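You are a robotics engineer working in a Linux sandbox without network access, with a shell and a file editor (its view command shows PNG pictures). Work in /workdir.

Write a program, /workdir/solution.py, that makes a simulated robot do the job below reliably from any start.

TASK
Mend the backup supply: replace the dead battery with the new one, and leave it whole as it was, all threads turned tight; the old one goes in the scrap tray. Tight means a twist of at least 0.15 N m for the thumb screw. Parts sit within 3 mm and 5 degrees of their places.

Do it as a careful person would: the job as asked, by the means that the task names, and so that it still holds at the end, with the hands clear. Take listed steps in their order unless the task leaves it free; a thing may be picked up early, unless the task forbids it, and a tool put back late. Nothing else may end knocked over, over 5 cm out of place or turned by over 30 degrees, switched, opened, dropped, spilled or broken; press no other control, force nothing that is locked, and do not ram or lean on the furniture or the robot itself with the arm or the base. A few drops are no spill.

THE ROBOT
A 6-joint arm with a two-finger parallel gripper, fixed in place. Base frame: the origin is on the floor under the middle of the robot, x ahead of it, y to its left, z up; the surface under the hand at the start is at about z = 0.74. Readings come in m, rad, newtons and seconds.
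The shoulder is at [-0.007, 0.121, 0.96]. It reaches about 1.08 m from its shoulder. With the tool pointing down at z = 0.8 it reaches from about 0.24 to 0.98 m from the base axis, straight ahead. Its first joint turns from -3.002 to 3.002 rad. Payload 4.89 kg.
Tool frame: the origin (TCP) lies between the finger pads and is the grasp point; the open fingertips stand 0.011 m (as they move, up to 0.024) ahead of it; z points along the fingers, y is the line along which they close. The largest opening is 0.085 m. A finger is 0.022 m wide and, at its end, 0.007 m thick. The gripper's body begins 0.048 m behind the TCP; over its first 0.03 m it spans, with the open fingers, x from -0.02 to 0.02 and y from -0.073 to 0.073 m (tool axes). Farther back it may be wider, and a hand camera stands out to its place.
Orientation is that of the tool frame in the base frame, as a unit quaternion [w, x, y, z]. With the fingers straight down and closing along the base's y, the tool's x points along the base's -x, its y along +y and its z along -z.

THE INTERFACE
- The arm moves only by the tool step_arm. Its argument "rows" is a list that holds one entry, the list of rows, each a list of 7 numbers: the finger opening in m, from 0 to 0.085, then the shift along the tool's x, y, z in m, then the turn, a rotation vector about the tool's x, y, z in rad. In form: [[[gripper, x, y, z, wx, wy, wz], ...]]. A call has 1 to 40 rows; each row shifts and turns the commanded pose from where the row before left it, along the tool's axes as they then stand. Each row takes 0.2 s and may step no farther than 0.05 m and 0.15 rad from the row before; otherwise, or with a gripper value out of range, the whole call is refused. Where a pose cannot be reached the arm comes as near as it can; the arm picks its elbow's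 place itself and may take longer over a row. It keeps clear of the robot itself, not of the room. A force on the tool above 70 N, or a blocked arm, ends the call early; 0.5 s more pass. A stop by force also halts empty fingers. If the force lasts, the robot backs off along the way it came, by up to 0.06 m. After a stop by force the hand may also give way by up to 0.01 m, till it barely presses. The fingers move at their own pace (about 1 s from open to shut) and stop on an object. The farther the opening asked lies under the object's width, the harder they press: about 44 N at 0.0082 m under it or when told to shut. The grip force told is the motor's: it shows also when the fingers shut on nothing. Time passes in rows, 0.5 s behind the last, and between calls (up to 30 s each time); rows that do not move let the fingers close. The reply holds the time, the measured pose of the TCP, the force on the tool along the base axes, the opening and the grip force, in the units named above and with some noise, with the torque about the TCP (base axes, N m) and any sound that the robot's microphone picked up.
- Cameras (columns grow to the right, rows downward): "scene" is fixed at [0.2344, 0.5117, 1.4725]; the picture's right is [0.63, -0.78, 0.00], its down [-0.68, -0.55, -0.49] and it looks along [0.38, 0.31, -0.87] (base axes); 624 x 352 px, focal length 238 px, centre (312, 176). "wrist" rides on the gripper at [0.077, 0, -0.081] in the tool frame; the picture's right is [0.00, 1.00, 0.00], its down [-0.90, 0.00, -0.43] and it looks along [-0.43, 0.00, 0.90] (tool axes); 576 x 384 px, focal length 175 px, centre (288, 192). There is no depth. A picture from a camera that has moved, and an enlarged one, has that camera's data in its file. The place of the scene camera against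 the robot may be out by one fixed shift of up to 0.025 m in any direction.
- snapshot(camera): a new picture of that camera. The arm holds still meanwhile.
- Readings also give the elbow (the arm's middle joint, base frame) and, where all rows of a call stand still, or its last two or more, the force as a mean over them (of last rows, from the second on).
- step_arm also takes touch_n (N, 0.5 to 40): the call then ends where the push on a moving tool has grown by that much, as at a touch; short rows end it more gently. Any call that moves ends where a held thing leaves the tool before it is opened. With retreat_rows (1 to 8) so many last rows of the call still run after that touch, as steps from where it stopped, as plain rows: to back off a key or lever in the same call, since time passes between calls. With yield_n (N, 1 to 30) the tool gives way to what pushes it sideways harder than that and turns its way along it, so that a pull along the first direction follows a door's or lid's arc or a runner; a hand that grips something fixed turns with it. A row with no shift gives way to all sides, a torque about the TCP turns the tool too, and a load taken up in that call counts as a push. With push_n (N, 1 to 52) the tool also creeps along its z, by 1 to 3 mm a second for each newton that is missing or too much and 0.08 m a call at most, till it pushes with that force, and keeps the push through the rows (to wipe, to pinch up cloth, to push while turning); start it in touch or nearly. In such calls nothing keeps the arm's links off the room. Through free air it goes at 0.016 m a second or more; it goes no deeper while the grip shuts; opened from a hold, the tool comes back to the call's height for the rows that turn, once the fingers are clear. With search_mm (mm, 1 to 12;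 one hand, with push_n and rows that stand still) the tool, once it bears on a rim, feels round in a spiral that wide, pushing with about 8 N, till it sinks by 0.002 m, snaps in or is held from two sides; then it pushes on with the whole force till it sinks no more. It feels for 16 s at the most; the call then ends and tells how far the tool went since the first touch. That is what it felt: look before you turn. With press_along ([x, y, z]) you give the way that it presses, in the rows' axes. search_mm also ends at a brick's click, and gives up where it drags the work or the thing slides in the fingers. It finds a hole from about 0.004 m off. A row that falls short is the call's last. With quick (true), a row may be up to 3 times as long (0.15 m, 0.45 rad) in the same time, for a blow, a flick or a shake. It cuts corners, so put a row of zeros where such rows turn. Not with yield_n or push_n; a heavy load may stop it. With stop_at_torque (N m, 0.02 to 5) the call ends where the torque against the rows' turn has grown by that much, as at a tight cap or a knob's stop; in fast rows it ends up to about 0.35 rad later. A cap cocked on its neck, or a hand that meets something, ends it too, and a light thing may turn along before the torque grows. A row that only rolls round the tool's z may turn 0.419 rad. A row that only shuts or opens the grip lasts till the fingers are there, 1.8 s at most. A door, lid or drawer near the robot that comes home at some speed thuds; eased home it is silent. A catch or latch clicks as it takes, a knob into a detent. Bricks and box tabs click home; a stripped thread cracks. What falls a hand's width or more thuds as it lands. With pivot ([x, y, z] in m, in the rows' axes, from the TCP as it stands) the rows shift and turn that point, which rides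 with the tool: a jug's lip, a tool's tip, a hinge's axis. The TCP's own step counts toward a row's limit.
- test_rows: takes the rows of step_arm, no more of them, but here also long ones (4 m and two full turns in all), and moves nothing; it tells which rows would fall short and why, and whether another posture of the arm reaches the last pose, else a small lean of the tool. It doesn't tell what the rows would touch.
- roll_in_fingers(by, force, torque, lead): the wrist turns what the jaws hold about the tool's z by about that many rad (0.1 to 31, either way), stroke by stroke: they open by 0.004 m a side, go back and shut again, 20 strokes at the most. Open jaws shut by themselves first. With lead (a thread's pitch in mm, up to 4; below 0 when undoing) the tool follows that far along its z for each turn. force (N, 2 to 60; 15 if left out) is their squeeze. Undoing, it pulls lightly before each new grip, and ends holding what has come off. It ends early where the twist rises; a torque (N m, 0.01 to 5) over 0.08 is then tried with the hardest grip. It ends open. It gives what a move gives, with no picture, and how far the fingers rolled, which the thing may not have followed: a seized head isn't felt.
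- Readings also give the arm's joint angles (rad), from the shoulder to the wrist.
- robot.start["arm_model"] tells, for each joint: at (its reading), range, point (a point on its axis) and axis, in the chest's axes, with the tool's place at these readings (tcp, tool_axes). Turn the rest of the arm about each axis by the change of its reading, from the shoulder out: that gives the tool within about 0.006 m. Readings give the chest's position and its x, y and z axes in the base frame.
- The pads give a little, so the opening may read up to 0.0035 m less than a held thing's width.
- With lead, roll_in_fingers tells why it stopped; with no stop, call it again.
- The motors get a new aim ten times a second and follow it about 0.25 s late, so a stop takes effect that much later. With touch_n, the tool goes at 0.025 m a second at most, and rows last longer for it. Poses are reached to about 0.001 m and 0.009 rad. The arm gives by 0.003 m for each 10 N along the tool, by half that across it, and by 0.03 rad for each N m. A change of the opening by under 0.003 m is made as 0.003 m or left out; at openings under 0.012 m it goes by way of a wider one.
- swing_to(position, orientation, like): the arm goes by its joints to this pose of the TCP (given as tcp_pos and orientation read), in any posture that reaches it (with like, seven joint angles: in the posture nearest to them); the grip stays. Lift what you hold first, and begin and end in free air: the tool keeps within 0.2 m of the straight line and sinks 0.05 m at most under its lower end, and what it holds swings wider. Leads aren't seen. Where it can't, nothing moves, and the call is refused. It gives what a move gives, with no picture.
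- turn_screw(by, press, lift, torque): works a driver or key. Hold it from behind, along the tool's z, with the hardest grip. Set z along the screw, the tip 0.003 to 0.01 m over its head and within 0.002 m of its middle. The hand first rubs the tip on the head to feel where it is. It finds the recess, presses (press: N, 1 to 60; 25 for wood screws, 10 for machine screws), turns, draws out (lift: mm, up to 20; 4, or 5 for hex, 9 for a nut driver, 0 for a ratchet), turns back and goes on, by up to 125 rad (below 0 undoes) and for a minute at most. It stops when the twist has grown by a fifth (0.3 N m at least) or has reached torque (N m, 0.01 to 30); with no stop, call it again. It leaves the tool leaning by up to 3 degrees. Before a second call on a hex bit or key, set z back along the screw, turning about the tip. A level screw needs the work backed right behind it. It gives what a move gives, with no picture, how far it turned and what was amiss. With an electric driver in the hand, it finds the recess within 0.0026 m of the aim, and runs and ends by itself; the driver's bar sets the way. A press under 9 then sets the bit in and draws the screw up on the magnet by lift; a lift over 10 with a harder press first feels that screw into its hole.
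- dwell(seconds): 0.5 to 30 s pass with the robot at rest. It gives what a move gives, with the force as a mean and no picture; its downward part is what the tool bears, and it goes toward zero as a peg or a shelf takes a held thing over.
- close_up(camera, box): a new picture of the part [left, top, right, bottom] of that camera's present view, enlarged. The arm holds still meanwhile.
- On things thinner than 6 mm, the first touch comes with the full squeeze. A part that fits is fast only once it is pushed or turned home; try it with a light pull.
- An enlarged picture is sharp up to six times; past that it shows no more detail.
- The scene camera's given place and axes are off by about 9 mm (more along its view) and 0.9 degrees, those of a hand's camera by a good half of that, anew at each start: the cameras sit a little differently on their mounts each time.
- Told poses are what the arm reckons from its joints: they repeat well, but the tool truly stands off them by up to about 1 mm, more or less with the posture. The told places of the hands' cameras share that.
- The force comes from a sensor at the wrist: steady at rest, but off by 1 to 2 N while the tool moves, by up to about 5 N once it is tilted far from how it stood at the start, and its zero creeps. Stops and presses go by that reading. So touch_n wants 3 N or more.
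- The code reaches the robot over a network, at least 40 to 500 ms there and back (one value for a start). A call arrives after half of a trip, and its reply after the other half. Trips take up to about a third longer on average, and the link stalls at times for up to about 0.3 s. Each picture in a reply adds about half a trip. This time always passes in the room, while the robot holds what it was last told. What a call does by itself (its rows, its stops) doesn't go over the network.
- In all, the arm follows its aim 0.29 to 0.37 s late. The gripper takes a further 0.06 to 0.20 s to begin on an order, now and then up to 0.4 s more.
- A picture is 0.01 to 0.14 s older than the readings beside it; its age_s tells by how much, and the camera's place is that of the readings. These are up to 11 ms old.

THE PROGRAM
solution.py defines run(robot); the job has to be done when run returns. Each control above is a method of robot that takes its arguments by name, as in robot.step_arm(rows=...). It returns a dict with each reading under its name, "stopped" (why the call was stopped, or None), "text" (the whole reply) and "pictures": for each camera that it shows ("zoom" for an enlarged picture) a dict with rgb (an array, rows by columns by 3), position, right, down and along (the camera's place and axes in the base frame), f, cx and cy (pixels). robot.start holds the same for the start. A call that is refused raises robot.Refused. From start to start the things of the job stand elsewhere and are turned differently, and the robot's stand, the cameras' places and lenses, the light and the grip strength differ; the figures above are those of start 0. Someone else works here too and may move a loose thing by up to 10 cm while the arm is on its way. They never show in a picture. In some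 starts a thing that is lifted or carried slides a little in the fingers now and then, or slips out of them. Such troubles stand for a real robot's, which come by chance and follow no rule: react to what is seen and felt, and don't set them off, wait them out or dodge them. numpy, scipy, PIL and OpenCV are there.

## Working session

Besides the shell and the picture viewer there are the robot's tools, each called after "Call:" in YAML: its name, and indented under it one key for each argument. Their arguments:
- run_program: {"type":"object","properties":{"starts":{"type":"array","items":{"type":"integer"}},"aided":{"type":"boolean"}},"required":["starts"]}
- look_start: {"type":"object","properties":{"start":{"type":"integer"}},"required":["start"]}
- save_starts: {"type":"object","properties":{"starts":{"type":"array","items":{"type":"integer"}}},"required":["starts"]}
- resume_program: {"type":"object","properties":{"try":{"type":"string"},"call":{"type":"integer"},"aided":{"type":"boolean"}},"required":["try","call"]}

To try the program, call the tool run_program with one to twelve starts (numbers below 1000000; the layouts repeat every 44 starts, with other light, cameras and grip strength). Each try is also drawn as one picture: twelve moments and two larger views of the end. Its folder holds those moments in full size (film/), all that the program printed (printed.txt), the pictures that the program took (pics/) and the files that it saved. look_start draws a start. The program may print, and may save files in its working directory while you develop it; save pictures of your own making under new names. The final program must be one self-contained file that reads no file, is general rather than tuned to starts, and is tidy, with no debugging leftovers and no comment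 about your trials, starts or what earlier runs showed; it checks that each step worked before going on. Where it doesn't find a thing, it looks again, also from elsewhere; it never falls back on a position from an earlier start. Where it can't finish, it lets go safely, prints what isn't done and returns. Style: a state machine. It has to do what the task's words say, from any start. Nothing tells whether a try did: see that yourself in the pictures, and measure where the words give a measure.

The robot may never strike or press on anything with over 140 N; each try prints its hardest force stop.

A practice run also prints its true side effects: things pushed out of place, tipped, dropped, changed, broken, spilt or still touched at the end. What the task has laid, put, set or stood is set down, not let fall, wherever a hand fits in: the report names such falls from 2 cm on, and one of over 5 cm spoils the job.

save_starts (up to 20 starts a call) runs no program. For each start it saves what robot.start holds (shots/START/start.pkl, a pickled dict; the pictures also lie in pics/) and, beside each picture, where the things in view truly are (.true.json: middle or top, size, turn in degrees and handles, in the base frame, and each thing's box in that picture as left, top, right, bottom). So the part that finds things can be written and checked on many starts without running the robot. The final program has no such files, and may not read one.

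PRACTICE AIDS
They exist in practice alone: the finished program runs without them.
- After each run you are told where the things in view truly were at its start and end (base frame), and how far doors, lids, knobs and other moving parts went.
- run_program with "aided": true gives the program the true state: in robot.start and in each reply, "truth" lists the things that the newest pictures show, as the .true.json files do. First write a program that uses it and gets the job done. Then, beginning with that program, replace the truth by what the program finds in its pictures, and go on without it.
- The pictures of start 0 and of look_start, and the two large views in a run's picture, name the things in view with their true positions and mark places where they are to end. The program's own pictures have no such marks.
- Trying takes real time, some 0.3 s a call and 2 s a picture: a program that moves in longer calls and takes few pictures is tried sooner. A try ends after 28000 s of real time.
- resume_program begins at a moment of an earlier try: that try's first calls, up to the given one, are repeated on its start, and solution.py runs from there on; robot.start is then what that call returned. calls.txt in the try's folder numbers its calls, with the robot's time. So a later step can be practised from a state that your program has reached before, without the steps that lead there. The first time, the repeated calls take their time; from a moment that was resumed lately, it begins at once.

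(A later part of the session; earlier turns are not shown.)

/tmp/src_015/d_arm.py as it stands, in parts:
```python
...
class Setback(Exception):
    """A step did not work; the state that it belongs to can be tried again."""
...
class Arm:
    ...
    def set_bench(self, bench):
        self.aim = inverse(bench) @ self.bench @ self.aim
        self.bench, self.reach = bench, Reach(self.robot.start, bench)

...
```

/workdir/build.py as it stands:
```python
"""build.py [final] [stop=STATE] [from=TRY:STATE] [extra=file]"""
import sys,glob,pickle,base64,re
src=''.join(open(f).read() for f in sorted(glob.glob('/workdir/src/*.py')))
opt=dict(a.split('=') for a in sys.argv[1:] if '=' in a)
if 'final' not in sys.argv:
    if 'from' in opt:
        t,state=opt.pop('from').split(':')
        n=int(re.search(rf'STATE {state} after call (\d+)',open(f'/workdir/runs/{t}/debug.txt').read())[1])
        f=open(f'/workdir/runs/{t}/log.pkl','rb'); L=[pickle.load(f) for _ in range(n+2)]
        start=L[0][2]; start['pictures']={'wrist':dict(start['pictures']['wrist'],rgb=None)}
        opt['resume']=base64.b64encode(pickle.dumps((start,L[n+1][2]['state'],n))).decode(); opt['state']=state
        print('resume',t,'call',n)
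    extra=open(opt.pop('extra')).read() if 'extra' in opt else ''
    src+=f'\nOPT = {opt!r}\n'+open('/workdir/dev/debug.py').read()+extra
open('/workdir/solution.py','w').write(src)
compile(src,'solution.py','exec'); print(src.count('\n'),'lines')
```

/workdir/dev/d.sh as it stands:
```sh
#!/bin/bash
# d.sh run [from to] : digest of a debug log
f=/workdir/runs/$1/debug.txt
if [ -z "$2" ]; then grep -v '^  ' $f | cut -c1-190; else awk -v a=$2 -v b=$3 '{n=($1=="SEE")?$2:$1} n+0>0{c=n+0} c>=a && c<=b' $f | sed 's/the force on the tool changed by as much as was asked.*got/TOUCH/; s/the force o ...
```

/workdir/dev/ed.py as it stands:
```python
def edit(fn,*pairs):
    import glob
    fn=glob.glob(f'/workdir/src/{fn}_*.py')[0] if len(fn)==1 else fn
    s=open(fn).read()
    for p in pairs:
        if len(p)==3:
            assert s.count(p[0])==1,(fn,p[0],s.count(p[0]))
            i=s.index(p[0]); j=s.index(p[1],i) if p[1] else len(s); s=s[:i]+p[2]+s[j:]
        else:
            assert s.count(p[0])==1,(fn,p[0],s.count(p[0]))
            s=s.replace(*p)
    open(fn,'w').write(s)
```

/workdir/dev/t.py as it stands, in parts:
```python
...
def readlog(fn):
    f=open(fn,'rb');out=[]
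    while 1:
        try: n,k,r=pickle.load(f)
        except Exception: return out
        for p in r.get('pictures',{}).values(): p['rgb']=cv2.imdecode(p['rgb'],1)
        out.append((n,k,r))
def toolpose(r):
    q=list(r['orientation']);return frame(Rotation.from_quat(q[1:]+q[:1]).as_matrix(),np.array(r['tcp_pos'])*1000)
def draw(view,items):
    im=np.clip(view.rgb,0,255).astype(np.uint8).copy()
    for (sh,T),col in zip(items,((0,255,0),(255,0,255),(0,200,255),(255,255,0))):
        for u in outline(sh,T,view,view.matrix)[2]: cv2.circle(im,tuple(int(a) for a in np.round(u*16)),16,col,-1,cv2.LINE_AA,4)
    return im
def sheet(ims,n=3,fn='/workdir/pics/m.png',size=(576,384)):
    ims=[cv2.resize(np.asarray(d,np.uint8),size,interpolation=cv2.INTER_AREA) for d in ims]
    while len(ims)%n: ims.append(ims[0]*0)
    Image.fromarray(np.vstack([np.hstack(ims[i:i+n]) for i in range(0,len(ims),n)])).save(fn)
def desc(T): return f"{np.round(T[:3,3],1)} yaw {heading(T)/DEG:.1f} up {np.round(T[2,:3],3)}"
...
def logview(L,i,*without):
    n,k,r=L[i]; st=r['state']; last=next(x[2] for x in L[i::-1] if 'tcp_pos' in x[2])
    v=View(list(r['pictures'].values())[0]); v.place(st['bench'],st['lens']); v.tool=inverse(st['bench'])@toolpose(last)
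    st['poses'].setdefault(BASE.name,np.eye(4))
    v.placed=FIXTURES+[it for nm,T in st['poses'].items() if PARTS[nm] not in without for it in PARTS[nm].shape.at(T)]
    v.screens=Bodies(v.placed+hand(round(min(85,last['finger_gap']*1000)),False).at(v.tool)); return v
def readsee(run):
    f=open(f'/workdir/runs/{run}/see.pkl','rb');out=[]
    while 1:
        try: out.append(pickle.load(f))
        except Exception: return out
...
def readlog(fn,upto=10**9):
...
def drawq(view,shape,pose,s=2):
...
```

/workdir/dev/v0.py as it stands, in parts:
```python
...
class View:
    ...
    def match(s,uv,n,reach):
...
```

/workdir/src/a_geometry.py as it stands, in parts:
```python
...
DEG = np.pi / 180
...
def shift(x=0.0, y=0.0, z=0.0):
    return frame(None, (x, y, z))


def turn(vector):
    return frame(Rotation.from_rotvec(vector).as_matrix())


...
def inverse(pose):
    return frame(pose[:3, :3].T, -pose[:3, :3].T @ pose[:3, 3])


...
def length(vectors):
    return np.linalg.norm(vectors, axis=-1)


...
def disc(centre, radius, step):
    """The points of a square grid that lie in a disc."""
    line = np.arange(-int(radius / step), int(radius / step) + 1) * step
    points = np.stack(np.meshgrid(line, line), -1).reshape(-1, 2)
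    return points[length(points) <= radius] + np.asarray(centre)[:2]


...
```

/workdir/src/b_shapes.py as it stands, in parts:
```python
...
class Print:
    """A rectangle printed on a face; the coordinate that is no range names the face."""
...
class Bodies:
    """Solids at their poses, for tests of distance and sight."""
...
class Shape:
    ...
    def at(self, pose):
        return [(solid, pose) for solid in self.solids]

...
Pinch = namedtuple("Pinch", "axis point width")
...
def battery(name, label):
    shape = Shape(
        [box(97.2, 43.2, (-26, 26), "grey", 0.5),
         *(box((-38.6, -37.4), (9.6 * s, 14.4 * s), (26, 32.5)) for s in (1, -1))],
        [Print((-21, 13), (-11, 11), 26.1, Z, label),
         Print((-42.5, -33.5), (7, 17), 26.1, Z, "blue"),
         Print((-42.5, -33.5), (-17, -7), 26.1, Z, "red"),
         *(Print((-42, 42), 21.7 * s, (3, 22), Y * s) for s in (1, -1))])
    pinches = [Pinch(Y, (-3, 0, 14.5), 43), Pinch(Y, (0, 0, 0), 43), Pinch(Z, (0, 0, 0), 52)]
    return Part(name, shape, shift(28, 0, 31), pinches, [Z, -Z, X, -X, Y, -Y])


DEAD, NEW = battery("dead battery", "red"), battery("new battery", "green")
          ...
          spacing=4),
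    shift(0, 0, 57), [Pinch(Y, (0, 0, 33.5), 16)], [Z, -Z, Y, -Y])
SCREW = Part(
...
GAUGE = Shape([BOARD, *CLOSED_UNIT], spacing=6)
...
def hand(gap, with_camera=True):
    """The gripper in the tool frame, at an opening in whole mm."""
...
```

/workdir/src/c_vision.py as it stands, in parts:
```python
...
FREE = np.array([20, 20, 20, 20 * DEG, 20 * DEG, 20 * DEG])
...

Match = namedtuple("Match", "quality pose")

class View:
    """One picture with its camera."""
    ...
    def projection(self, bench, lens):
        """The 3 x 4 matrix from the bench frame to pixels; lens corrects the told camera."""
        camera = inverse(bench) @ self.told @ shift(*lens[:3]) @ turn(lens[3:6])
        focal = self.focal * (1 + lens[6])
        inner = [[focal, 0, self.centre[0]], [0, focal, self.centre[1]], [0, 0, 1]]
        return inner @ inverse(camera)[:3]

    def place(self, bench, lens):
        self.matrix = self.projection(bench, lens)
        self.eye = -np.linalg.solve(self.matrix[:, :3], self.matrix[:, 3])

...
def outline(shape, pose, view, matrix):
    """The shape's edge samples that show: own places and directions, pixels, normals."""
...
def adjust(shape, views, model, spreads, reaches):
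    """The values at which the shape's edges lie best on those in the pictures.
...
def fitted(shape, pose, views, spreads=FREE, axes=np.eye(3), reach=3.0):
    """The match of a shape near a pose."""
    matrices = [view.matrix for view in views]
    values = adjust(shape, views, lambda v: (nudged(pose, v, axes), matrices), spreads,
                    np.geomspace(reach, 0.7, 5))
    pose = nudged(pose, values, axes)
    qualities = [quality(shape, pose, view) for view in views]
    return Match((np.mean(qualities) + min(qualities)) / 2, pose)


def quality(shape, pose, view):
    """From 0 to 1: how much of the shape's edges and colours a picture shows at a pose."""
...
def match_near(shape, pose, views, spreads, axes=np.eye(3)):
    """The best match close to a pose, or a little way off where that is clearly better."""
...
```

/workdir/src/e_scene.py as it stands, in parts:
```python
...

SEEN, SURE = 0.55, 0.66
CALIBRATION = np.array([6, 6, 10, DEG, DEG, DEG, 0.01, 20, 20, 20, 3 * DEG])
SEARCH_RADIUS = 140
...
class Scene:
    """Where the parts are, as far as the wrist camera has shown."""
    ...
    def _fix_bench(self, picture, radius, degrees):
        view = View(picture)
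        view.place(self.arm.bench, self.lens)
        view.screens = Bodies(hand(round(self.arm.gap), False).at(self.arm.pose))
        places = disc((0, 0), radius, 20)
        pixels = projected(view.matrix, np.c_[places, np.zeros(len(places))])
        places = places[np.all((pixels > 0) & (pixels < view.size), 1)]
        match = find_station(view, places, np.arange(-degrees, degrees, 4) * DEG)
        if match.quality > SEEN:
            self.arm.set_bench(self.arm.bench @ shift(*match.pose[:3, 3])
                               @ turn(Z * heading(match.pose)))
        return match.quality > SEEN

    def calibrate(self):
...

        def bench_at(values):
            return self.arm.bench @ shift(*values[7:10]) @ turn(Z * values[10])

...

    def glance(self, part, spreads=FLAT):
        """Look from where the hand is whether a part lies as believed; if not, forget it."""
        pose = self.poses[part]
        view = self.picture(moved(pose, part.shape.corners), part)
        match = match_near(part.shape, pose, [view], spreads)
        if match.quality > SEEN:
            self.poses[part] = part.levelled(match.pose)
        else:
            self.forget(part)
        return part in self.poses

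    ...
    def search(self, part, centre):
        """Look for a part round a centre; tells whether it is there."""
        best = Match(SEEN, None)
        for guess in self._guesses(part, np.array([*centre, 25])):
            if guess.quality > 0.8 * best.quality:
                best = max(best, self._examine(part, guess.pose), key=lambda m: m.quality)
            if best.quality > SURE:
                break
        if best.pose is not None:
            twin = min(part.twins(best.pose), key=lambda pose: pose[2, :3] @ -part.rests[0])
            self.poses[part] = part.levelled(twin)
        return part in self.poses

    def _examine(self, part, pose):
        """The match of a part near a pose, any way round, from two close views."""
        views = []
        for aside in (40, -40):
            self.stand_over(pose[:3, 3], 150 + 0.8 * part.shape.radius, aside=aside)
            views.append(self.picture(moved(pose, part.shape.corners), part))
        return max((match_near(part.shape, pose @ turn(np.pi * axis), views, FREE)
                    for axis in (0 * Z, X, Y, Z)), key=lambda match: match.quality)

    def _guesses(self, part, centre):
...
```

```bash
cd /workdir; cat > dev/s.sh <<'E'
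#!/bin/bash
# short digest
dev/d.sh "$@" | sed 's/ d(.*s TRUE/ T/; s/ d(.*s$//; s/ y-\?0\.[0-9] / /; s/ yaw -\?0\.[0-9]//; s/ tilt 0//; s/ u(0 0)//g; s/after call //; s/^SEE //; s/ x1//' | cut -c1-150
E
chmod +x dev/s.sh; dev/s.sh 017_start15 | sed -n '/SCRAP/,$p' | head -62; dev/s.sh 017_start9 | head -56
```

```text
STATE SCRAP_BATTERY 91
93 scrap tray q=0.75 (-245 79.8 15.3) T (-245.1 80.4 14.9)
PLAN dead battery grip (-3 0 30.6) open 61 goal (-228 79.8 30.3) y0.1 0.7s
95 dead battery q=0.89 (27.4 -0.7 31.4) T (28.7 0.8 33.9)
101 dead battery q=0.88 (27.6 -0.9 43) u(-0.2 1.7) T (28.7 -0.6 45.9)
103 dead battery q=0.91 (-228.2 79.7 72.8) u(0 2.3) T (-227.4 79.8 74.9) tilt 1
105 scrap tray q=0.77 (-246.2 79.5 15.4) T (-245.1 80.4 14.9)
110 dead battery q=0.86 (-228 80.4 30.6) u(0.2 -0.5) T (-227.4 81.2 32.9)
112 backup supply q=0.83 (-0.4 -0.1 0.5) T (0.4 0.8 38.9)
STATE FIT_BATTERY 112
PLAN new battery grip (-7.2 -3 29.8) y177.6 u(-25.8 18.8 -94.8) open 61 goal (190 -70 26) 3.2s
115 new battery q=0.90 (318.6 141.4 26.2) y7.6 u(-0.1 0.1) T (318.4 142.5 28.9) yaw 7.1
120 new battery q=0.90 (319 141.7 39.4) y7.4 u(-0.7 2.3) T (318.4 142.5 41.9) yaw 7.1 tilt 1
123 new battery q=0.86 (189.9 -70 41.5) u(-0.3 -0.2) T (189.9 -69.7 43.9)
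129 new battery q=0.94 (190.3 -70.2 26.5) u(-0.3 0.1) T (189.9 -69.7 28.9)
PLAN new battery grip (-3 0 30.6) open 61 goal (27.6 -0.1 31) y0.0 0.1s
131 new battery q=0.96 (189.7 -70.7 26.7) T (189.9 -69.7 28.9)
136 new battery q=0.95 (189.5 -71.5 40.1) u(-0.2 0.3) T (190.7 -70.4 41.9)
138 new battery q=0.81 (27.7 -0.2 84.1) u(1 -0.1) T (28.7 0.8 85.9)
143 new battery q=0.72 (27.3 0.1 31.2) u(0.3 -0.3) T (28.7 0.8 33.9)
145 backup supply q=0.91 (-0.1 -0.3 1.1) u(-0.1 0.4) T (0.4 0.8 38.9)
STATE FIT_LINK 145
PLAN terminal link grip (0 0 17.8) open 56 goal (-24.1 -0.3 64.8) y0.0 0.1s
147 terminal link q=0.98 (-40 -104 13.8) y-1.4 u(-25 0) T (-39.8 -103.2 8.9) tilt 14
152 terminal link q=0.95 (-39.6 -105.1 27.8) y-1.2 u(-25.1 -0.2) T (-39.1 -103.9 22.9) tilt 14
154 terminal link q=0.91 (-22.8 -0.4 88.1) u(-0.1 -0.5) T (-22.3 0.8 82.9)
160 terminal link q=0.98 (-23.9 -0.4 66.2) u(-0.3 -0.5) T (-23.7 0.8 60.9)
163 backup supply q=0.92 (-0.1 0 0.9) u(0 0.5) T (0.4 0.8 38.9)
STATE FIT_CLAMP 163
PLAN battery clamp grip (0 0 26.8) open 34 goal (51.9 -0.1 58) y-90.0 0.1s
165 battery clamp q=0.93 (70.2 -105.2 21.6) y-89.8 T (71.2 -105.2 16.9)
169 battery clamp q=0.80 (69.2 -105.1 35.1) y-89.6 u(-0.9 3.5) T (69.8 -105.2 30.9) tilt 2
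171 battery clamp q=0.80 (51.7 0.2 93.2) y-90.2 u(-0.1 0.4) T (52 0.1 88.9)
176 battery clamp q=0.99 (52 0.1 58.8) y-90.1 u(0 0.1) T (52.7 0.8 54.9)
178 backup supply q=0.90 (0 -0.2 1) u(-0.1 0.4) T (0.4 0.8 38.9)
STATE FIT_COVER 178
PLAN cover grip (0 0 51.8) open 34 goal (0 -0.2 57) y-0.1 0.0s
180 cover q=0.85 (-220.6 -79.1 24.8) T (-219.5 -77.9 31.9)
SETBACK the cover is not in the fingers as it was
189 backup supply q=0.90 (0 -0.2 0.7) u(0 -0.4) T (0.4 0.8 38.9)
STATE FIT_COVER 189
193 cover x2 q=0.94 (-220.4 -80 25.1) u(0.2 1.3) T (-219.5 -79.3 31.9)
197 cover x2 q=0.94 (-220.5 -80 25) u(0 -0.1) T (-219.5 -79.3 31.9)
197 cover x2 q=0.99 (-220.5 -80 25) u(0.1 0.1) T (-219.5 -79.3 31.9)
197 cover x2 q=0.99 (-220.5 -80 25) y-179.6 u(-0.1 -0.1) T (-219.5 -79.3 31.9)
197 cover x2 q=0.89 (-220.5 -80 25) y-179.6 u(-0.1 0.1) T (-219.5 -79.3 31.9)
SETBACK the fingers cannot get at the cover
199 backup supply q=0.89 (-0.2 0.1 0.8) u(0.1 0.4) T (0.4 0.8 38.9)
STATE FIT_COVER 199
SETBACK the fingers cannot get at the cover
201 backup supply q=0.90 (-0.1 -0.2 1) u(-0.1 0.5) T (0.4 0.8 38.9)
STATE FIT_COVER 201
SETBACK the fingers cannot get at the cover
202 backup supply q=0.89 (-0.1 -0.2 1.1) u(-0.1 0.4) T (0.4 0.8 38.9)
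STATE FIT_COVER 202
SETBACK the fingers cannot get at the cover
203 backup supply q=0.90 (-0.1 -0.2 0.9) u(-0.1 0.4) T (0.4 0.8 38.9)
STATE FIT_COVER 203
SETBACK the fingers cannot get at the cover
STATE SURVEY 0
CAL lens [ 5.01  2.1  -9.09] [ 0.96 -0.67  0.04] -0.0036 bench (459.6 575.2 752.7) y-44.9 -44.92
19 new battery x2 q=0.11 (249.6 78.9 11.9) y-22.9 u(23.3 21.3) T (277 100.9 28.3) yaw 160.9
19 new battery x2 q=0.03 (42 -7.2 26.9) y6.5 u(37.1 -14.7) T (277 100.9 28.3) yaw 160.9
23 new battery x2 q=0.72 (270.2 107.8 26.2) y160.8 u(-0.3 -0.3) T (277 100.9 28.3) yaw 160.9
23 new battery x2 q=0.73 (270.2 107.9 26.3) y160.8 u(-0.2 0.2) T (277 100.9 28.3) yaw 160.9
23 new battery x2 q=0.30 (270.1 108 26.1) y-19.2 u(-0.1 -0.2) T (277 100.9 28.3) yaw 160.9
23 new battery x2 q=0.72 (270.2 107.8 26.2) y-19.2 u(0.3 0.3) T (277 100.9 28.3) yaw 160.9
25 cover q=0.95 (0 -0.2 56.9) T (6.1 -7 63.3)
STATE LOOSEN_SCREW 25
40 cover q=0.96 (-0.2 0 56.8) T (6.1 -7 64.3)
STATE REMOVE_COVER 40
42 scrap tray q=0.89 (-245.1 80.1 14.9) T (-238.5 74 14.3)
PLAN cover grip (0 0 51.8) open 34 goal (-220 -80 25) y0.0 0.2s
44 cover q=0.88 (-0.4 -11.1 56.8) u(-0.4 0.1) T (6.1 -7 64.3)
PLAN cover grip (0 0 51.8) open 34 goal (-220 -80 25) y0.0 0.0s
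47 cover q=0.80 (-0.3 -11 56.7) T (6.1 -7 64.3)
51 cover q=0.92 (-0.8 -15.3 69.3) u(0.3 1.5) T (6.1 -11.2 76.3) tilt 2
53 cover q=0.83 (-220 -80.3 40.1) u(-0.5 1.8) T (-213.2 -76 47.3) tilt 1
60 cover q=0.65 (-219.2 -79.8 24.5) u(0.4 1.2) T (-212.5 -75.3 31.3)
64 backup supply q=0.93 (-0.3 0 0.9) u(0.1 0.4) T (6.1 -7 38.3)
STATE KEEP_SCREW 64
66 thumb screw q=0.96 (-289.6 -69.1 58.9) y16.7 u(3.6 0.8) T (-283.2 -75.2 50.3) yaw 124.9
PLAN thumb screw grip (14.2 0 17.4) u(-64.3 0 -76.6) open 42 goal (170 -90 13.1) y0.0 u(83.5 0 55.1) 0.1s
68 thumb screw q=0.71 (-291.1 -82.5 59.9) y83.7 u(3.6 1) T (-283.2 -75.2 50.3) yaw 124.9
PLAN thumb screw grip (6.2 0 17.4) u(-34.2 0 -94) open 42 goal (170 -90 13.1) y0.0 u(83.5 0 55.1) 0.1s
70 thumb screw q=0.90 (-279.1 -80.1 60.3) y132.6 u(3.7 1.1) T (-283.2 -75.2 50.3) yaw 124.9
PLAN thumb screw grip (6.2 0 17.4) y180.0 u(34.2 0 -94) open 42 goal (170 -90 13.1) u(83.5 0 55.1) 0.1s
72 thumb screw q=0.90 (-291.7 -74.3 60) y177.3 u(3.6 1.2) T (-283.2 -75.2 50.3) yaw 124.9
PLAN thumb screw grip (6.2 0 17.4) y180.0 u(34.2 0 -94) open 42 goal (170 -90 13.1) u(83.5 0 55.1) 0.1s
74 thumb screw q=0.94 (-289.6 -79.8 59.9) y-179.0 u(3.6 1.2) T (-283.2 -75.2 50.3) yaw 124.9
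PLAN thumb screw grip (6.2 0 17.4) y180.0 u(34.2 0 -94) open 42 goal (170 -90 13.1) u(83.5 0 55.1) 0.1s
76 thumb screw q=0.96 (-289.4 -80.4 59.1) y-144.9 u(3.8 0.9) T (-283.2 -75.2 50.3) yaw 124.9
81 thumb screw q=0.85 (-283.9 -82.1 75) y-146.2 u(16.3 0.6) T (-282.5 -75.9 64.3) yaw 124.9
84 thumb screw q=0.79 (169.9 -88.4 28.4) u(84.2 -0.1 54) T (175.7 -94.9 17.3) yaw -89.1 tilt 47
89 thumb screw q=0.94 (173.3 -88.3 16.6) y10.7 u(87.3 -6.7 48.4) T (174.9 -95.6 8.3) yaw -89.1 tilt 54
91 backup supply q=0.90 (0.1 0 0.4) T (6.1 -7 38.3)
STATE REMOVE_CLAMP 91
PLAN battery clamp grip (0 0 26.8) open 34 goal (70 -105 21) y-90.0 0.6s
93 battery clamp q=0.97 (52 0.7 58.1) y-89.9 T (58.4 -7 54.3)
97 battery clamp q=0.84 (47.1 0.6 70.8) y-91.3 u(-0.2 4.9) T (53.4 -6.3 66.3) tilt 3
101 battery clamp q=0.75 (69.4 -105.5 35.7) y-89.6 u(0.5 0.6) T (75.2 -111.7 30.3) yaw 1.9
106 battery clamp q=0.90 (69.3 -104.6 21.8) y-88.8 u(-0.1 -0.4) T (75.9 -111 16.3)
108 backup supply q=0.93 (-0.2 -0.1 0.4) T (6.1 -7 38.3)
STATE REMOVE_LINK 108
PLAN terminal link grip (0 0 17.8) open 56 goal (-40 -105 13.3) y0.0 u(-25 0) 0.4s
111 terminal link q=0.97 (-24.6 -11 65) u(-0.1 -0.2) T (-18 -6.9 60.3)
PLAN terminal link grip (0 0 17.8) open 56 goal (-40 -105 13.3) y0.0 u(-25 0) 0.1s
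113 terminal link q=0.97 (-24.6 -11.2 65.1) u(-0.1 -0.2) T (-18 -6.9 60.3)
117 terminal link q=0.93 (-24.6 -16.2 77.3) u(0 -0.4) T (-18 -11.2 72.3)
119 terminal link q=0.95 (-40.8 -105.1 28.3) u(-25.7 -0.5) T (-35.1 -100.2 21.3) tilt 15
125 terminal link q=0.93 (-39.7 -104.8 14.5) u(-25 -0.1) T (-33.7 -100.2 8.3) tilt 14
127 backup supply q=0.91 (-0.4 -0.7 0.4) T (6.1 -7 38.3)
STATE SCRAP_BATTERY 127
129 scrap tray q=0.88 (-245 80.2 14.8) T (-238.5 74 14.3)
PLAN dead battery grip (-3 0 30.6) open 61 goal (-245 80.2 29.8) y-0.0 0.8s
```

```bash
cd /workdir && cat > dev/cal.py <<'E'
exec(open('/workdir/dev/t.py').read())
def calviews(run):
    L=readlog(f'/workdir/runs/{run}/log.pkl',24); views=[]; last=L[0][2]; B=None
    th={t['name']:t for t in L[0][2].get('truth') or []}
    for n,k,r in L[1:]:
        if 'tcp_pos' in r: last=r
        if n=='close_up' and len(views)<6:
            B=r['state']['bench']
            v=View(r['pictures']['zoom']); v.place(B,np.zeros(7)); v.screens=Bodies(hand(85,False).at(inverse(B)@toolpose(last))); views.append(v)
    return B,views,np.array(th['supply cover']['centre'])*1000 if th else None
E
python - <<'E'
exec(open('/workdir/dev/cal.py').read())
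ims=[]
for run in ('017_start9','017_start1','017_start7','017_start15','015_start0'):
    B,views,c=calviews(run); ba=lambda v:B@shift(*v[7:10])@turn(Z*v[10]); t0=time.time()
    if run=='017_start9': ims+=[draw(v,[(GAUGE,np.eye(4))]) for v in views[1:4]]
    val=adjust(GAUGE,views,lambda v:(np.eye(4),[w.projection(ba(v),v[:7]) for w in views]),CALIBRATION,np.geomspace(14,0.7,12))
    for v in views: v.place(ba(val),val[:7])
    print(run,c,B[:3,3],ba(val)[:3,3],val[:3],val[3:6]/DEG,np.array([quality(GAUGE,np.eye(4),v) for v in views]),round(time.time()-t0,1))
    if run=='017_start9': ims+=[drawq(v,GAUGE,np.eye(4)) for v in views[1:4]]
L=readlog('runs/017_start1/log.pkl',30)
s=[s for s in readsee('017_start1') if s[2]==2 and s[5]>.5][:4]
for x in s: print(x[0],x[5],desc(x[4]))
x=[x for x in s if x[4][2,2]>0][0]
ids=[i for i in range(x[0]+1) if L[i][0]=='close_up'][-3:]
ims+=[drawq(logview(L,i,NEW),NEW.shape,x[4]) for i in ids]
sheet(ims)
E
```

```text
017_start9 [459. 566. 816.] [465.8  579.79 743.15] [459.61 575.21 752.65] [ 5.01  2.1  -9.09] [ 0.96 -0.67  0.04] [0.83 0.46 0.43 0.24 0.76 0.81] 0.6
017_start1 [495. 672. 816.] [497.11 674.35 757.39] [494.69 671.92 752.25] [ 0.31 -4.86  4.73] [ 0.07 -0.2   0.34] [0.89 0.97 0.79 0.86 0.66 0.8 ] 0.5
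017_start7 [601. 566. 816.] [598.58 567.19 755.39] [599.5  565.34 751.43] [-3.01 -0.45  4.83] [ 0.4   0.15 -0.08] [0.86 0.95 0.8  0.85 0.71 0.81] 0.5
017_start15 [601. 566. 816.] [601.29 567.75 746.07] [600.18 565.7  752.08] [-1.1   0.55 -5.45] [-0.07  0.15 -0.38] [0.84 0.95 0.78 0.88 0.73 0.79] 0.4
015_start0 [424. 601. 816.] [422.19 605.15 755.44] [423.38 601.61 752.04] [-2.53 -2.2   3.69] [ 0.14 -0.2   0.13] [0.88 0.96 0.77 0.86 0.74 0.82] 0.4
22 0.5757859582790477 [226.3  61.   26.9] yaw 88.0 up [-0.01  0.06 -1.  ]
22 0.7080729516471791 [225.3  61.1  26.9] yaw -92.0 up [0. 0. 1.]
22 0.5757859579477761 [226.3  61.   26.9] yaw -92.0 up [ 0.01 -0.06 -1.  ]
```

View /workdir/pics/m.png

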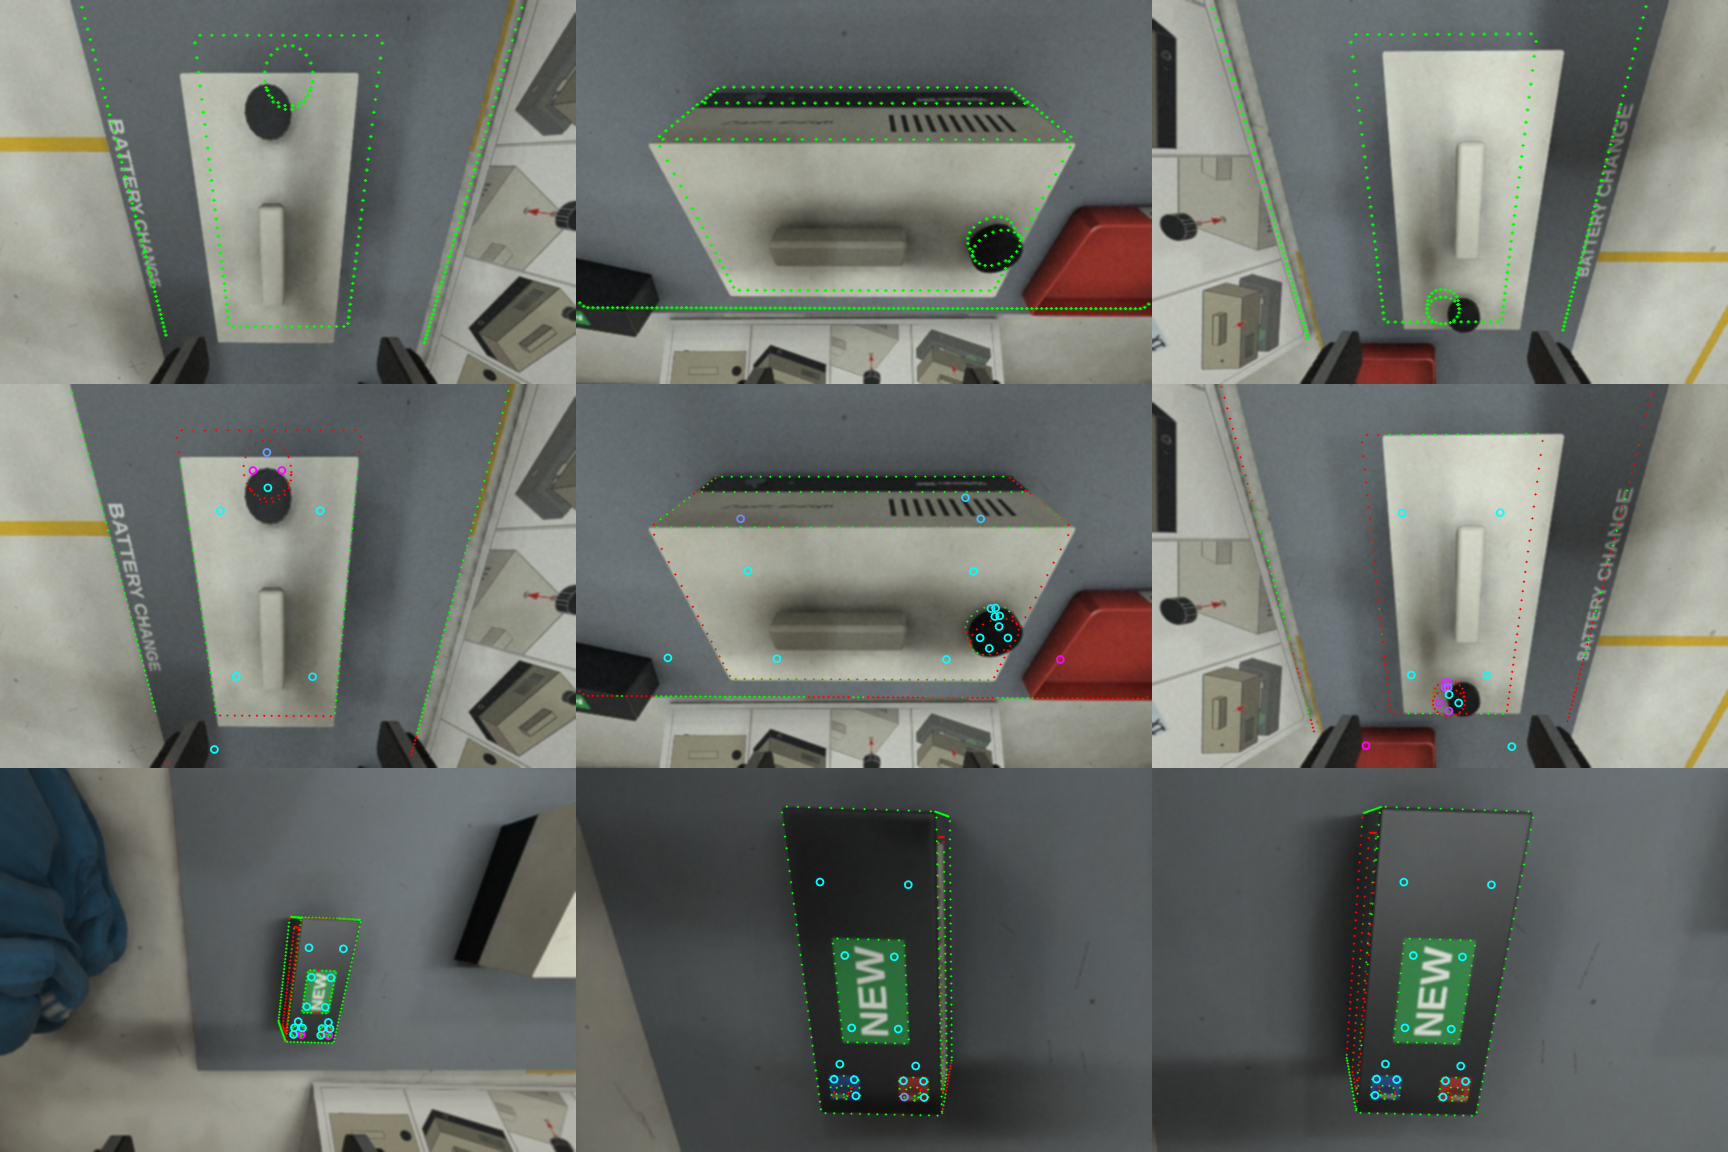

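```bash
cd /workdir && python - <<'E'
exec(open('dev/ed.py').read())
edit('b',('''         *(Print((-42, 42), 21.7 * s, (3, 22), Y * s) for s in (1, -1))])''','''         Print((-42, 42), -21.7, (3, 22), -Y)])'''),
('[Pinch(Y, (0, 0, 33.5), 16)], [Z, -Z, Y, -Y])','[Pinch(Y, (0, 0, 33.5), 16)], [Z])'))
edit('c',('Match = namedtuple("Match", "quality pose")','# samples counts the points on edges that the quality rests on.\nMatch = namedtuple("Match", "quality pose samples")'),
('''    return Match((np.mean(qualities) + min(qualities)) / 2, pose)''','''    samples = sum(len(outline(shape, pose, view, view.matrix)[0]) for view in views)
    return Match((np.mean(qualities) + min(qualities)) / 2, pose, samples)'''))
edit('e',('Match(SEEN, None)','Match(SEEN, None, 0)'),
('''        return max((match_near(part.shape, pose @ turn(np.pi * axis), views, FREE)
                    for axis in (0 * Z, X, Y, Z)), key=lambda match: match.quality)
''','''
        def evidence(match):
            turned = part.off(match.pose, self.clues[part])[1]
            return (match.quality - 0.4 - 0.015 * turned) * match.samples

        return max((match_near(part.shape, pose @ turn(np.pi * axis), views, FREE)
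                    for axis in (0 * Z, X, Y, Z)), key=evidence)
'''),
('''
        def bench_at(values):''','    def glance','''        if not any(self._fit_mount(views, offset)
                   for offset in sorted(disc((0, 0), 20, 6), key=length)):
            raise Setback("the views of the unit do not agree")

    def _fit_mount(self, views, offset):
        """Try a calibration, beginning with camera and bench both off by an offset."""
        offset = np.array([*offset, 0])
        camera = inverse(self.arm.bench) @ views[0].told

        def unpack(values):
            return (self.arm.bench @ shift(*values[7:10] + offset) @ turn(Z * values[10]),
                    np.r_[values[:3] + offset @ camera[:3, :3], values[3:7]])

        def model(values):
            return np.eye(4), [view.projection(*unpack(values)) for view in views]

        bench, lens = unpack(adjust(GAUGE, views, model, CALIBRATION, np.geomspace(14, 0.7, 12)))
        for view in views:
            view.place(bench, lens)
        qualities = [quality(GAUGE, np.eye(4), view) for view in views]
        if min(qualities) < 0.9 * SEEN or np.mean(qualities) < SURE:
            return False
        self.lens = lens
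        self.arm.set_bench(bench)
        return True

'''))
E
cat > dev/calt.py <<'E'
exec(open('/workdir/dev/cal.py').read())
import types
for run in sys.argv[1:]:
    B,views,c=calviews(run)
    out=[]
    for off in sorted(disc((0,0),20,6),key=length)[:13]:
        s=Scene.__new__(Scene); s.arm=types.SimpleNamespace(bench=B); s.arm.set_bench=lambda b:setattr(s.arm,'bench',b)
        ok=s._fit_mount(views,off); q=np.array([quality(GAUGE,np.eye(4),v) for v in views])
        out.append(f"{'OK' if ok else '--'}{q.min():.2f}/{q.mean():.2f}"+(f"e{length((s.arm.bench[:3,3]-c)[:2]):.1f}" if ok and c is not None else ''))
    print(run,*out)
E
python dev/calt.py 017_start9 017_start1 017_start7 017_start15 015_start0; dev/s.sh 017_start15 180 189;  for s in 1 7; do dev/s.sh 017_start$s | grep -E 'q=0\.[0-7]'; done
```

```text
017_start9 --0.24/0.59 OK0.69/0.82e1.5 --0.20/0.56 --0.32/0.61 --0.11/0.48 --0.24/0.59 OK0.69/0.82e1.5 --0.19/0.56 --0.11/0.47 OK0.69/0.82e1.5 --0.18/0.56 --0.27/0.58 --0.11/0.48
017_start1 OK0.66/0.83e0.3 OK0.66/0.83e0.3 OK0.66/0.83e0.3 OK0.66/0.83e0.3 OK0.66/0.83e0.3 OK0.66/0.83e0.3 OK0.66/0.83e0.3 --0.14/0.60 --0.28/0.58 OK0.66/0.83e0.3 --0.14/0.60 --0.29/0.58 --0.11/0.47
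017_start7 OK0.71/0.83e1.6 OK0.71/0.83e1.6 OK0.71/0.83e1.6 OK0.71/0.83e1.6 OK0.71/0.83e1.6 OK0.71/0.83e1.6 OK0.71/0.83e1.6 --0.25/0.62 OK0.71/0.83e1.6 OK0.71/0.83e1.6 --0.25/0.62 OK0.71/0.83e1.6 --0.25/0.62
017_start15 OK0.73/0.83e0.9 OK0.73/0.83e0.9 OK0.73/0.83e0.9 OK0.73/0.83e0.9 OK0.73/0.83e0.9 OK0.73/0.83e0.9 OK0.73/0.83e0.9 --0.26/0.60 OK0.73/0.83e0.9 OK0.73/0.83e0.9 --0.26/0.60 --0.26/0.57 --0.15/0.48
015_start0 OK0.74/0.84e0.9 OK0.74/0.84e0.9 OK0.74/0.84e0.9 OK0.74/0.84e0.9 OK0.74/0.84e0.9 OK0.74/0.84e0.9 OK0.74/0.84e0.9 --0.30/0.62 OK0.74/0.84e0.9 OK0.74/0.84e0.9 --0.30/0.62 OK0.75/0.84e0.9 --0.30/0.62
180 cover q=0.85 (-220.6 -79.1 24.8) T (-219.5 -77.9 31.9)
  181 step12T5 t=558.7 (-220.3 -79.5 77.3) u(0.2 -0.1) F(-0.4 0.4 0.8) gap=34.4/0.1
  182 step3 t=560.6 (-220.2 -79.6 77.5) u(0.2 -0.1) F(0.4 -0.5 1.4) gap=16.0/33.6
  183 step9T12 t=563.0 (-220.2 -79.3 90.9) u(0.2 -0.1) F(-0.2 0.5 -0.8) gap=2.3/0.1 stopped in row 9: the held thing left the tool; the commanded pose
  184 step12T12 t=566.2 (-220.2 -79.2 100.2) u(0.2 -0.1) F(-0.1 0.1 -1.1) gap=2.3/0.0
SETBACK the cover is not in the fingers as it was
  185 dwel t=567.9 (-220.2 -79.2 100.2) u(0.2 -0.1) F(-0.3 0.1 -1.2) gap=2.3/0.1
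  186 step3 t=569.6 (-220.2 -79.2 100.2) u(0.2 -0.1) F(0 0 -1.1) gap=34.4/0.0
  187 step4 t=571.2 (-220.2 -79.4 132.8) u(0.2 -0.1) F(0.4 0.2 -1) gap=34.4/0.0
  188 step17 t=576.2 (-0.5 30.5 155) y-89.9 u(-0.3 0.3) F(-0.7 0 -0.5) gap=85.3/0.3
189 backup supply q=0.90 (0 -0.2 0.7) u(0 -0.4) T (0.4 0.8 38.9)
STATE FIT_COVER 189
18 new battery x2 q=0.06 (248 79.1 15) y1.1 u(19.8 -8.4) T (225 61.2 28.7) yaw -92.0
18 new battery x2 q=0.04 (44.5 13.1 27.3) y-10.7 u(45.3 20.2 86.8) T (225 61.2 28.7) yaw -92.0
22 new battery x2 q=0.58 (226.3 61 26.9) y88.0 u(-0.5 6.3 -99.8) T (225 61.2 28.7) yaw -92.0
22 new battery x2 q=0.28 (225.3 61.1 26.8) y88.0 u(-0.5 -0.4) T (225 61.2 28.7) yaw -92.0
22 new battery x2 q=0.71 (225.3 61.1 26.9) y-92.0 u(0.4 0.4) T (225 61.2 28.7) yaw -92.0
22 new battery x2 q=0.58 (226.3 61 26.9) y-92.0 u(0.5 -6.3 -99.8) T (225 61.2 28.7) yaw -92.0
39 scrap tray q=0.70 (-245.1 80.3 15.1) T (-245.3 80 14.7)
67 battery clamp q=0.71 (70.6 -105.2 35.5) y-89.7 u(0.1 -0.1) T (70.9 -105.7 31.7)
95 scrap tray q=0.70 (-244.9 80.3 15.1) T (-245.3 80 14.7)
102 dead battery q=0.79 (26.6 -0.1 44.6) u(-0.2 0) T (27.7 -0.4 47.7)
121 new battery q=0.71 (26.9 0.8 85) u(0.3 -0.5) T (27.7 1 87.7)
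128 new battery q=0.70 (26.9 0.6 31.2) u(0.5 -0.2) T (28.5 0.3 33.7)
151 battery clamp q=0.74 (68.9 -105.3 34.5) y-90.0 u(-0.4 2.5) T (69.5 -105.7 30.7) tilt 2
154 battery clamp q=0.77 (51.6 1 93.2) y-90.0 u(-0.5 -0.4) T (51.8 1 89.7)
169 cover q=0.79 (-219.9 -80.9 37.9) u(-0.1 0.7) T (-219 -80.5 44.7)
204 scrap tray q=0.72 (-245.2 80.4 15.2) T (-245.3 80 14.7)
20 new battery x2 q=0.02 (244.1 78 13.8) y-4.7 u(-2 -4.3) T (270.7 6.7 29.6) yaw -46.1
20 new battery x2 q=0.04 (45.5 3.6 29) y-1.8 u(49.2 3.4 87) T (270.7 6.7 29.6) yaw -46.1
24 new battery x2 q=0.73 (269.9 5.8 27) y134.1 u(-1.3 0.2) T (270.7 6.7 29.6) yaw -46.1
24 new battery x2 q=0.29 (270 5.9 27.1) y134.1 u(-1.5 -0.4) T (270.7 6.7 29.6) yaw -46.1
24 new battery x2 q=0.77 (270 5.9 27.2) y-45.9 u(0.7 0.4) T (270.7 6.7 29.6) yaw -46.1
24 new battery x2 q=0.54 (271.6 7.4 26.5) y-46.0 u(1.9 -12.1 -99.2) T (270.7 6.7 29.6) yaw -46.1
43 scrap tray q=0.77 (-244.6 79.9 15.2) T (-243.9 81.2 15.6)
51 cover q=0.79 (0 -1.3 71.3) u(-0.1 -0.1) T (0.6 0.1 79.6) tilt 1
54 cover q=0.77 (-219.9 -79.9 40.6) u(0 1.1) T (-218.7 -78.7 48.6)
60 cover q=0.77 (-219.8 -79.8 24.9) u(0.1 0.8) T (-218.7 -78.7 32.6)
77 battery clamp q=0.72 (69.7 -105.6 35.8) y-90.0 u(0.4 0.2) T (69.7 -104.7 32.6)
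102 scrap tray q=0.74 (-244.5 79.9 15.2) T (-243.9 81.2 15.6)
115 scrap tray q=0.78 (-244.2 79.4 15.3) T (-243.9 81.2 15.6)
134 new battery q=0.63 (27.8 0.5 85.5) u(0.5 0.2) T (28.9 1.5 88.6)
139 new battery q=0.71 (27.3 0.6 31.5) u(0.7 -0.6) T (28.9 1.5 34.6)
162 battery clamp q=0.73 (69.6 -105.1 35.6) y-90.0 u(-0.2 0.1) T (70.4 -104 31.6)
178 cover q=0.75 (-219.8 -80.6 38.3) u(-0.2 0.6) T (-219.5 -79.4 45.6)
211 scrap tray q=0.75 (-244.6 79.8 15.4) T (-243.9 81.2 15.6)
213 dead battery q=0.79 (-240.8 83.8 25) y145.1 u(-2.3 -15.1) T (-243.9 81.2 33.6) yaw 144.9
```

```bash
cd /workdir && python - <<'E'
exec(open('dev/ed.py').read())
edit('e',('SEEN, SURE = 0.55, 0.66\n','''# The least quality of a match: where a thing is expected, anywhere, and to stop searching.
EXPECTED, SEEN, SURE = 0.45, 0.55, 0.66
'''),
('''        if match.quality > SEEN:
            self.poses[part] =''','''        if match.quality > EXPECTED:
            self.poses[part] ='''),
('''        if match.quality > SEEN:
            arm.in_hand = inverse(arm.pose) @ match.pose
        return match.quality > SEEN''','''        if match.quality > EXPECTED:
            arm.in_hand = inverse(arm.pose) @ match.pose
        return match.quality > EXPECTED'''),
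('min(qualities) < 0.9 * SEEN','min(qualities) < EXPECTED'))
E
python build.py cap=1400
```

```text
1745 lines
```

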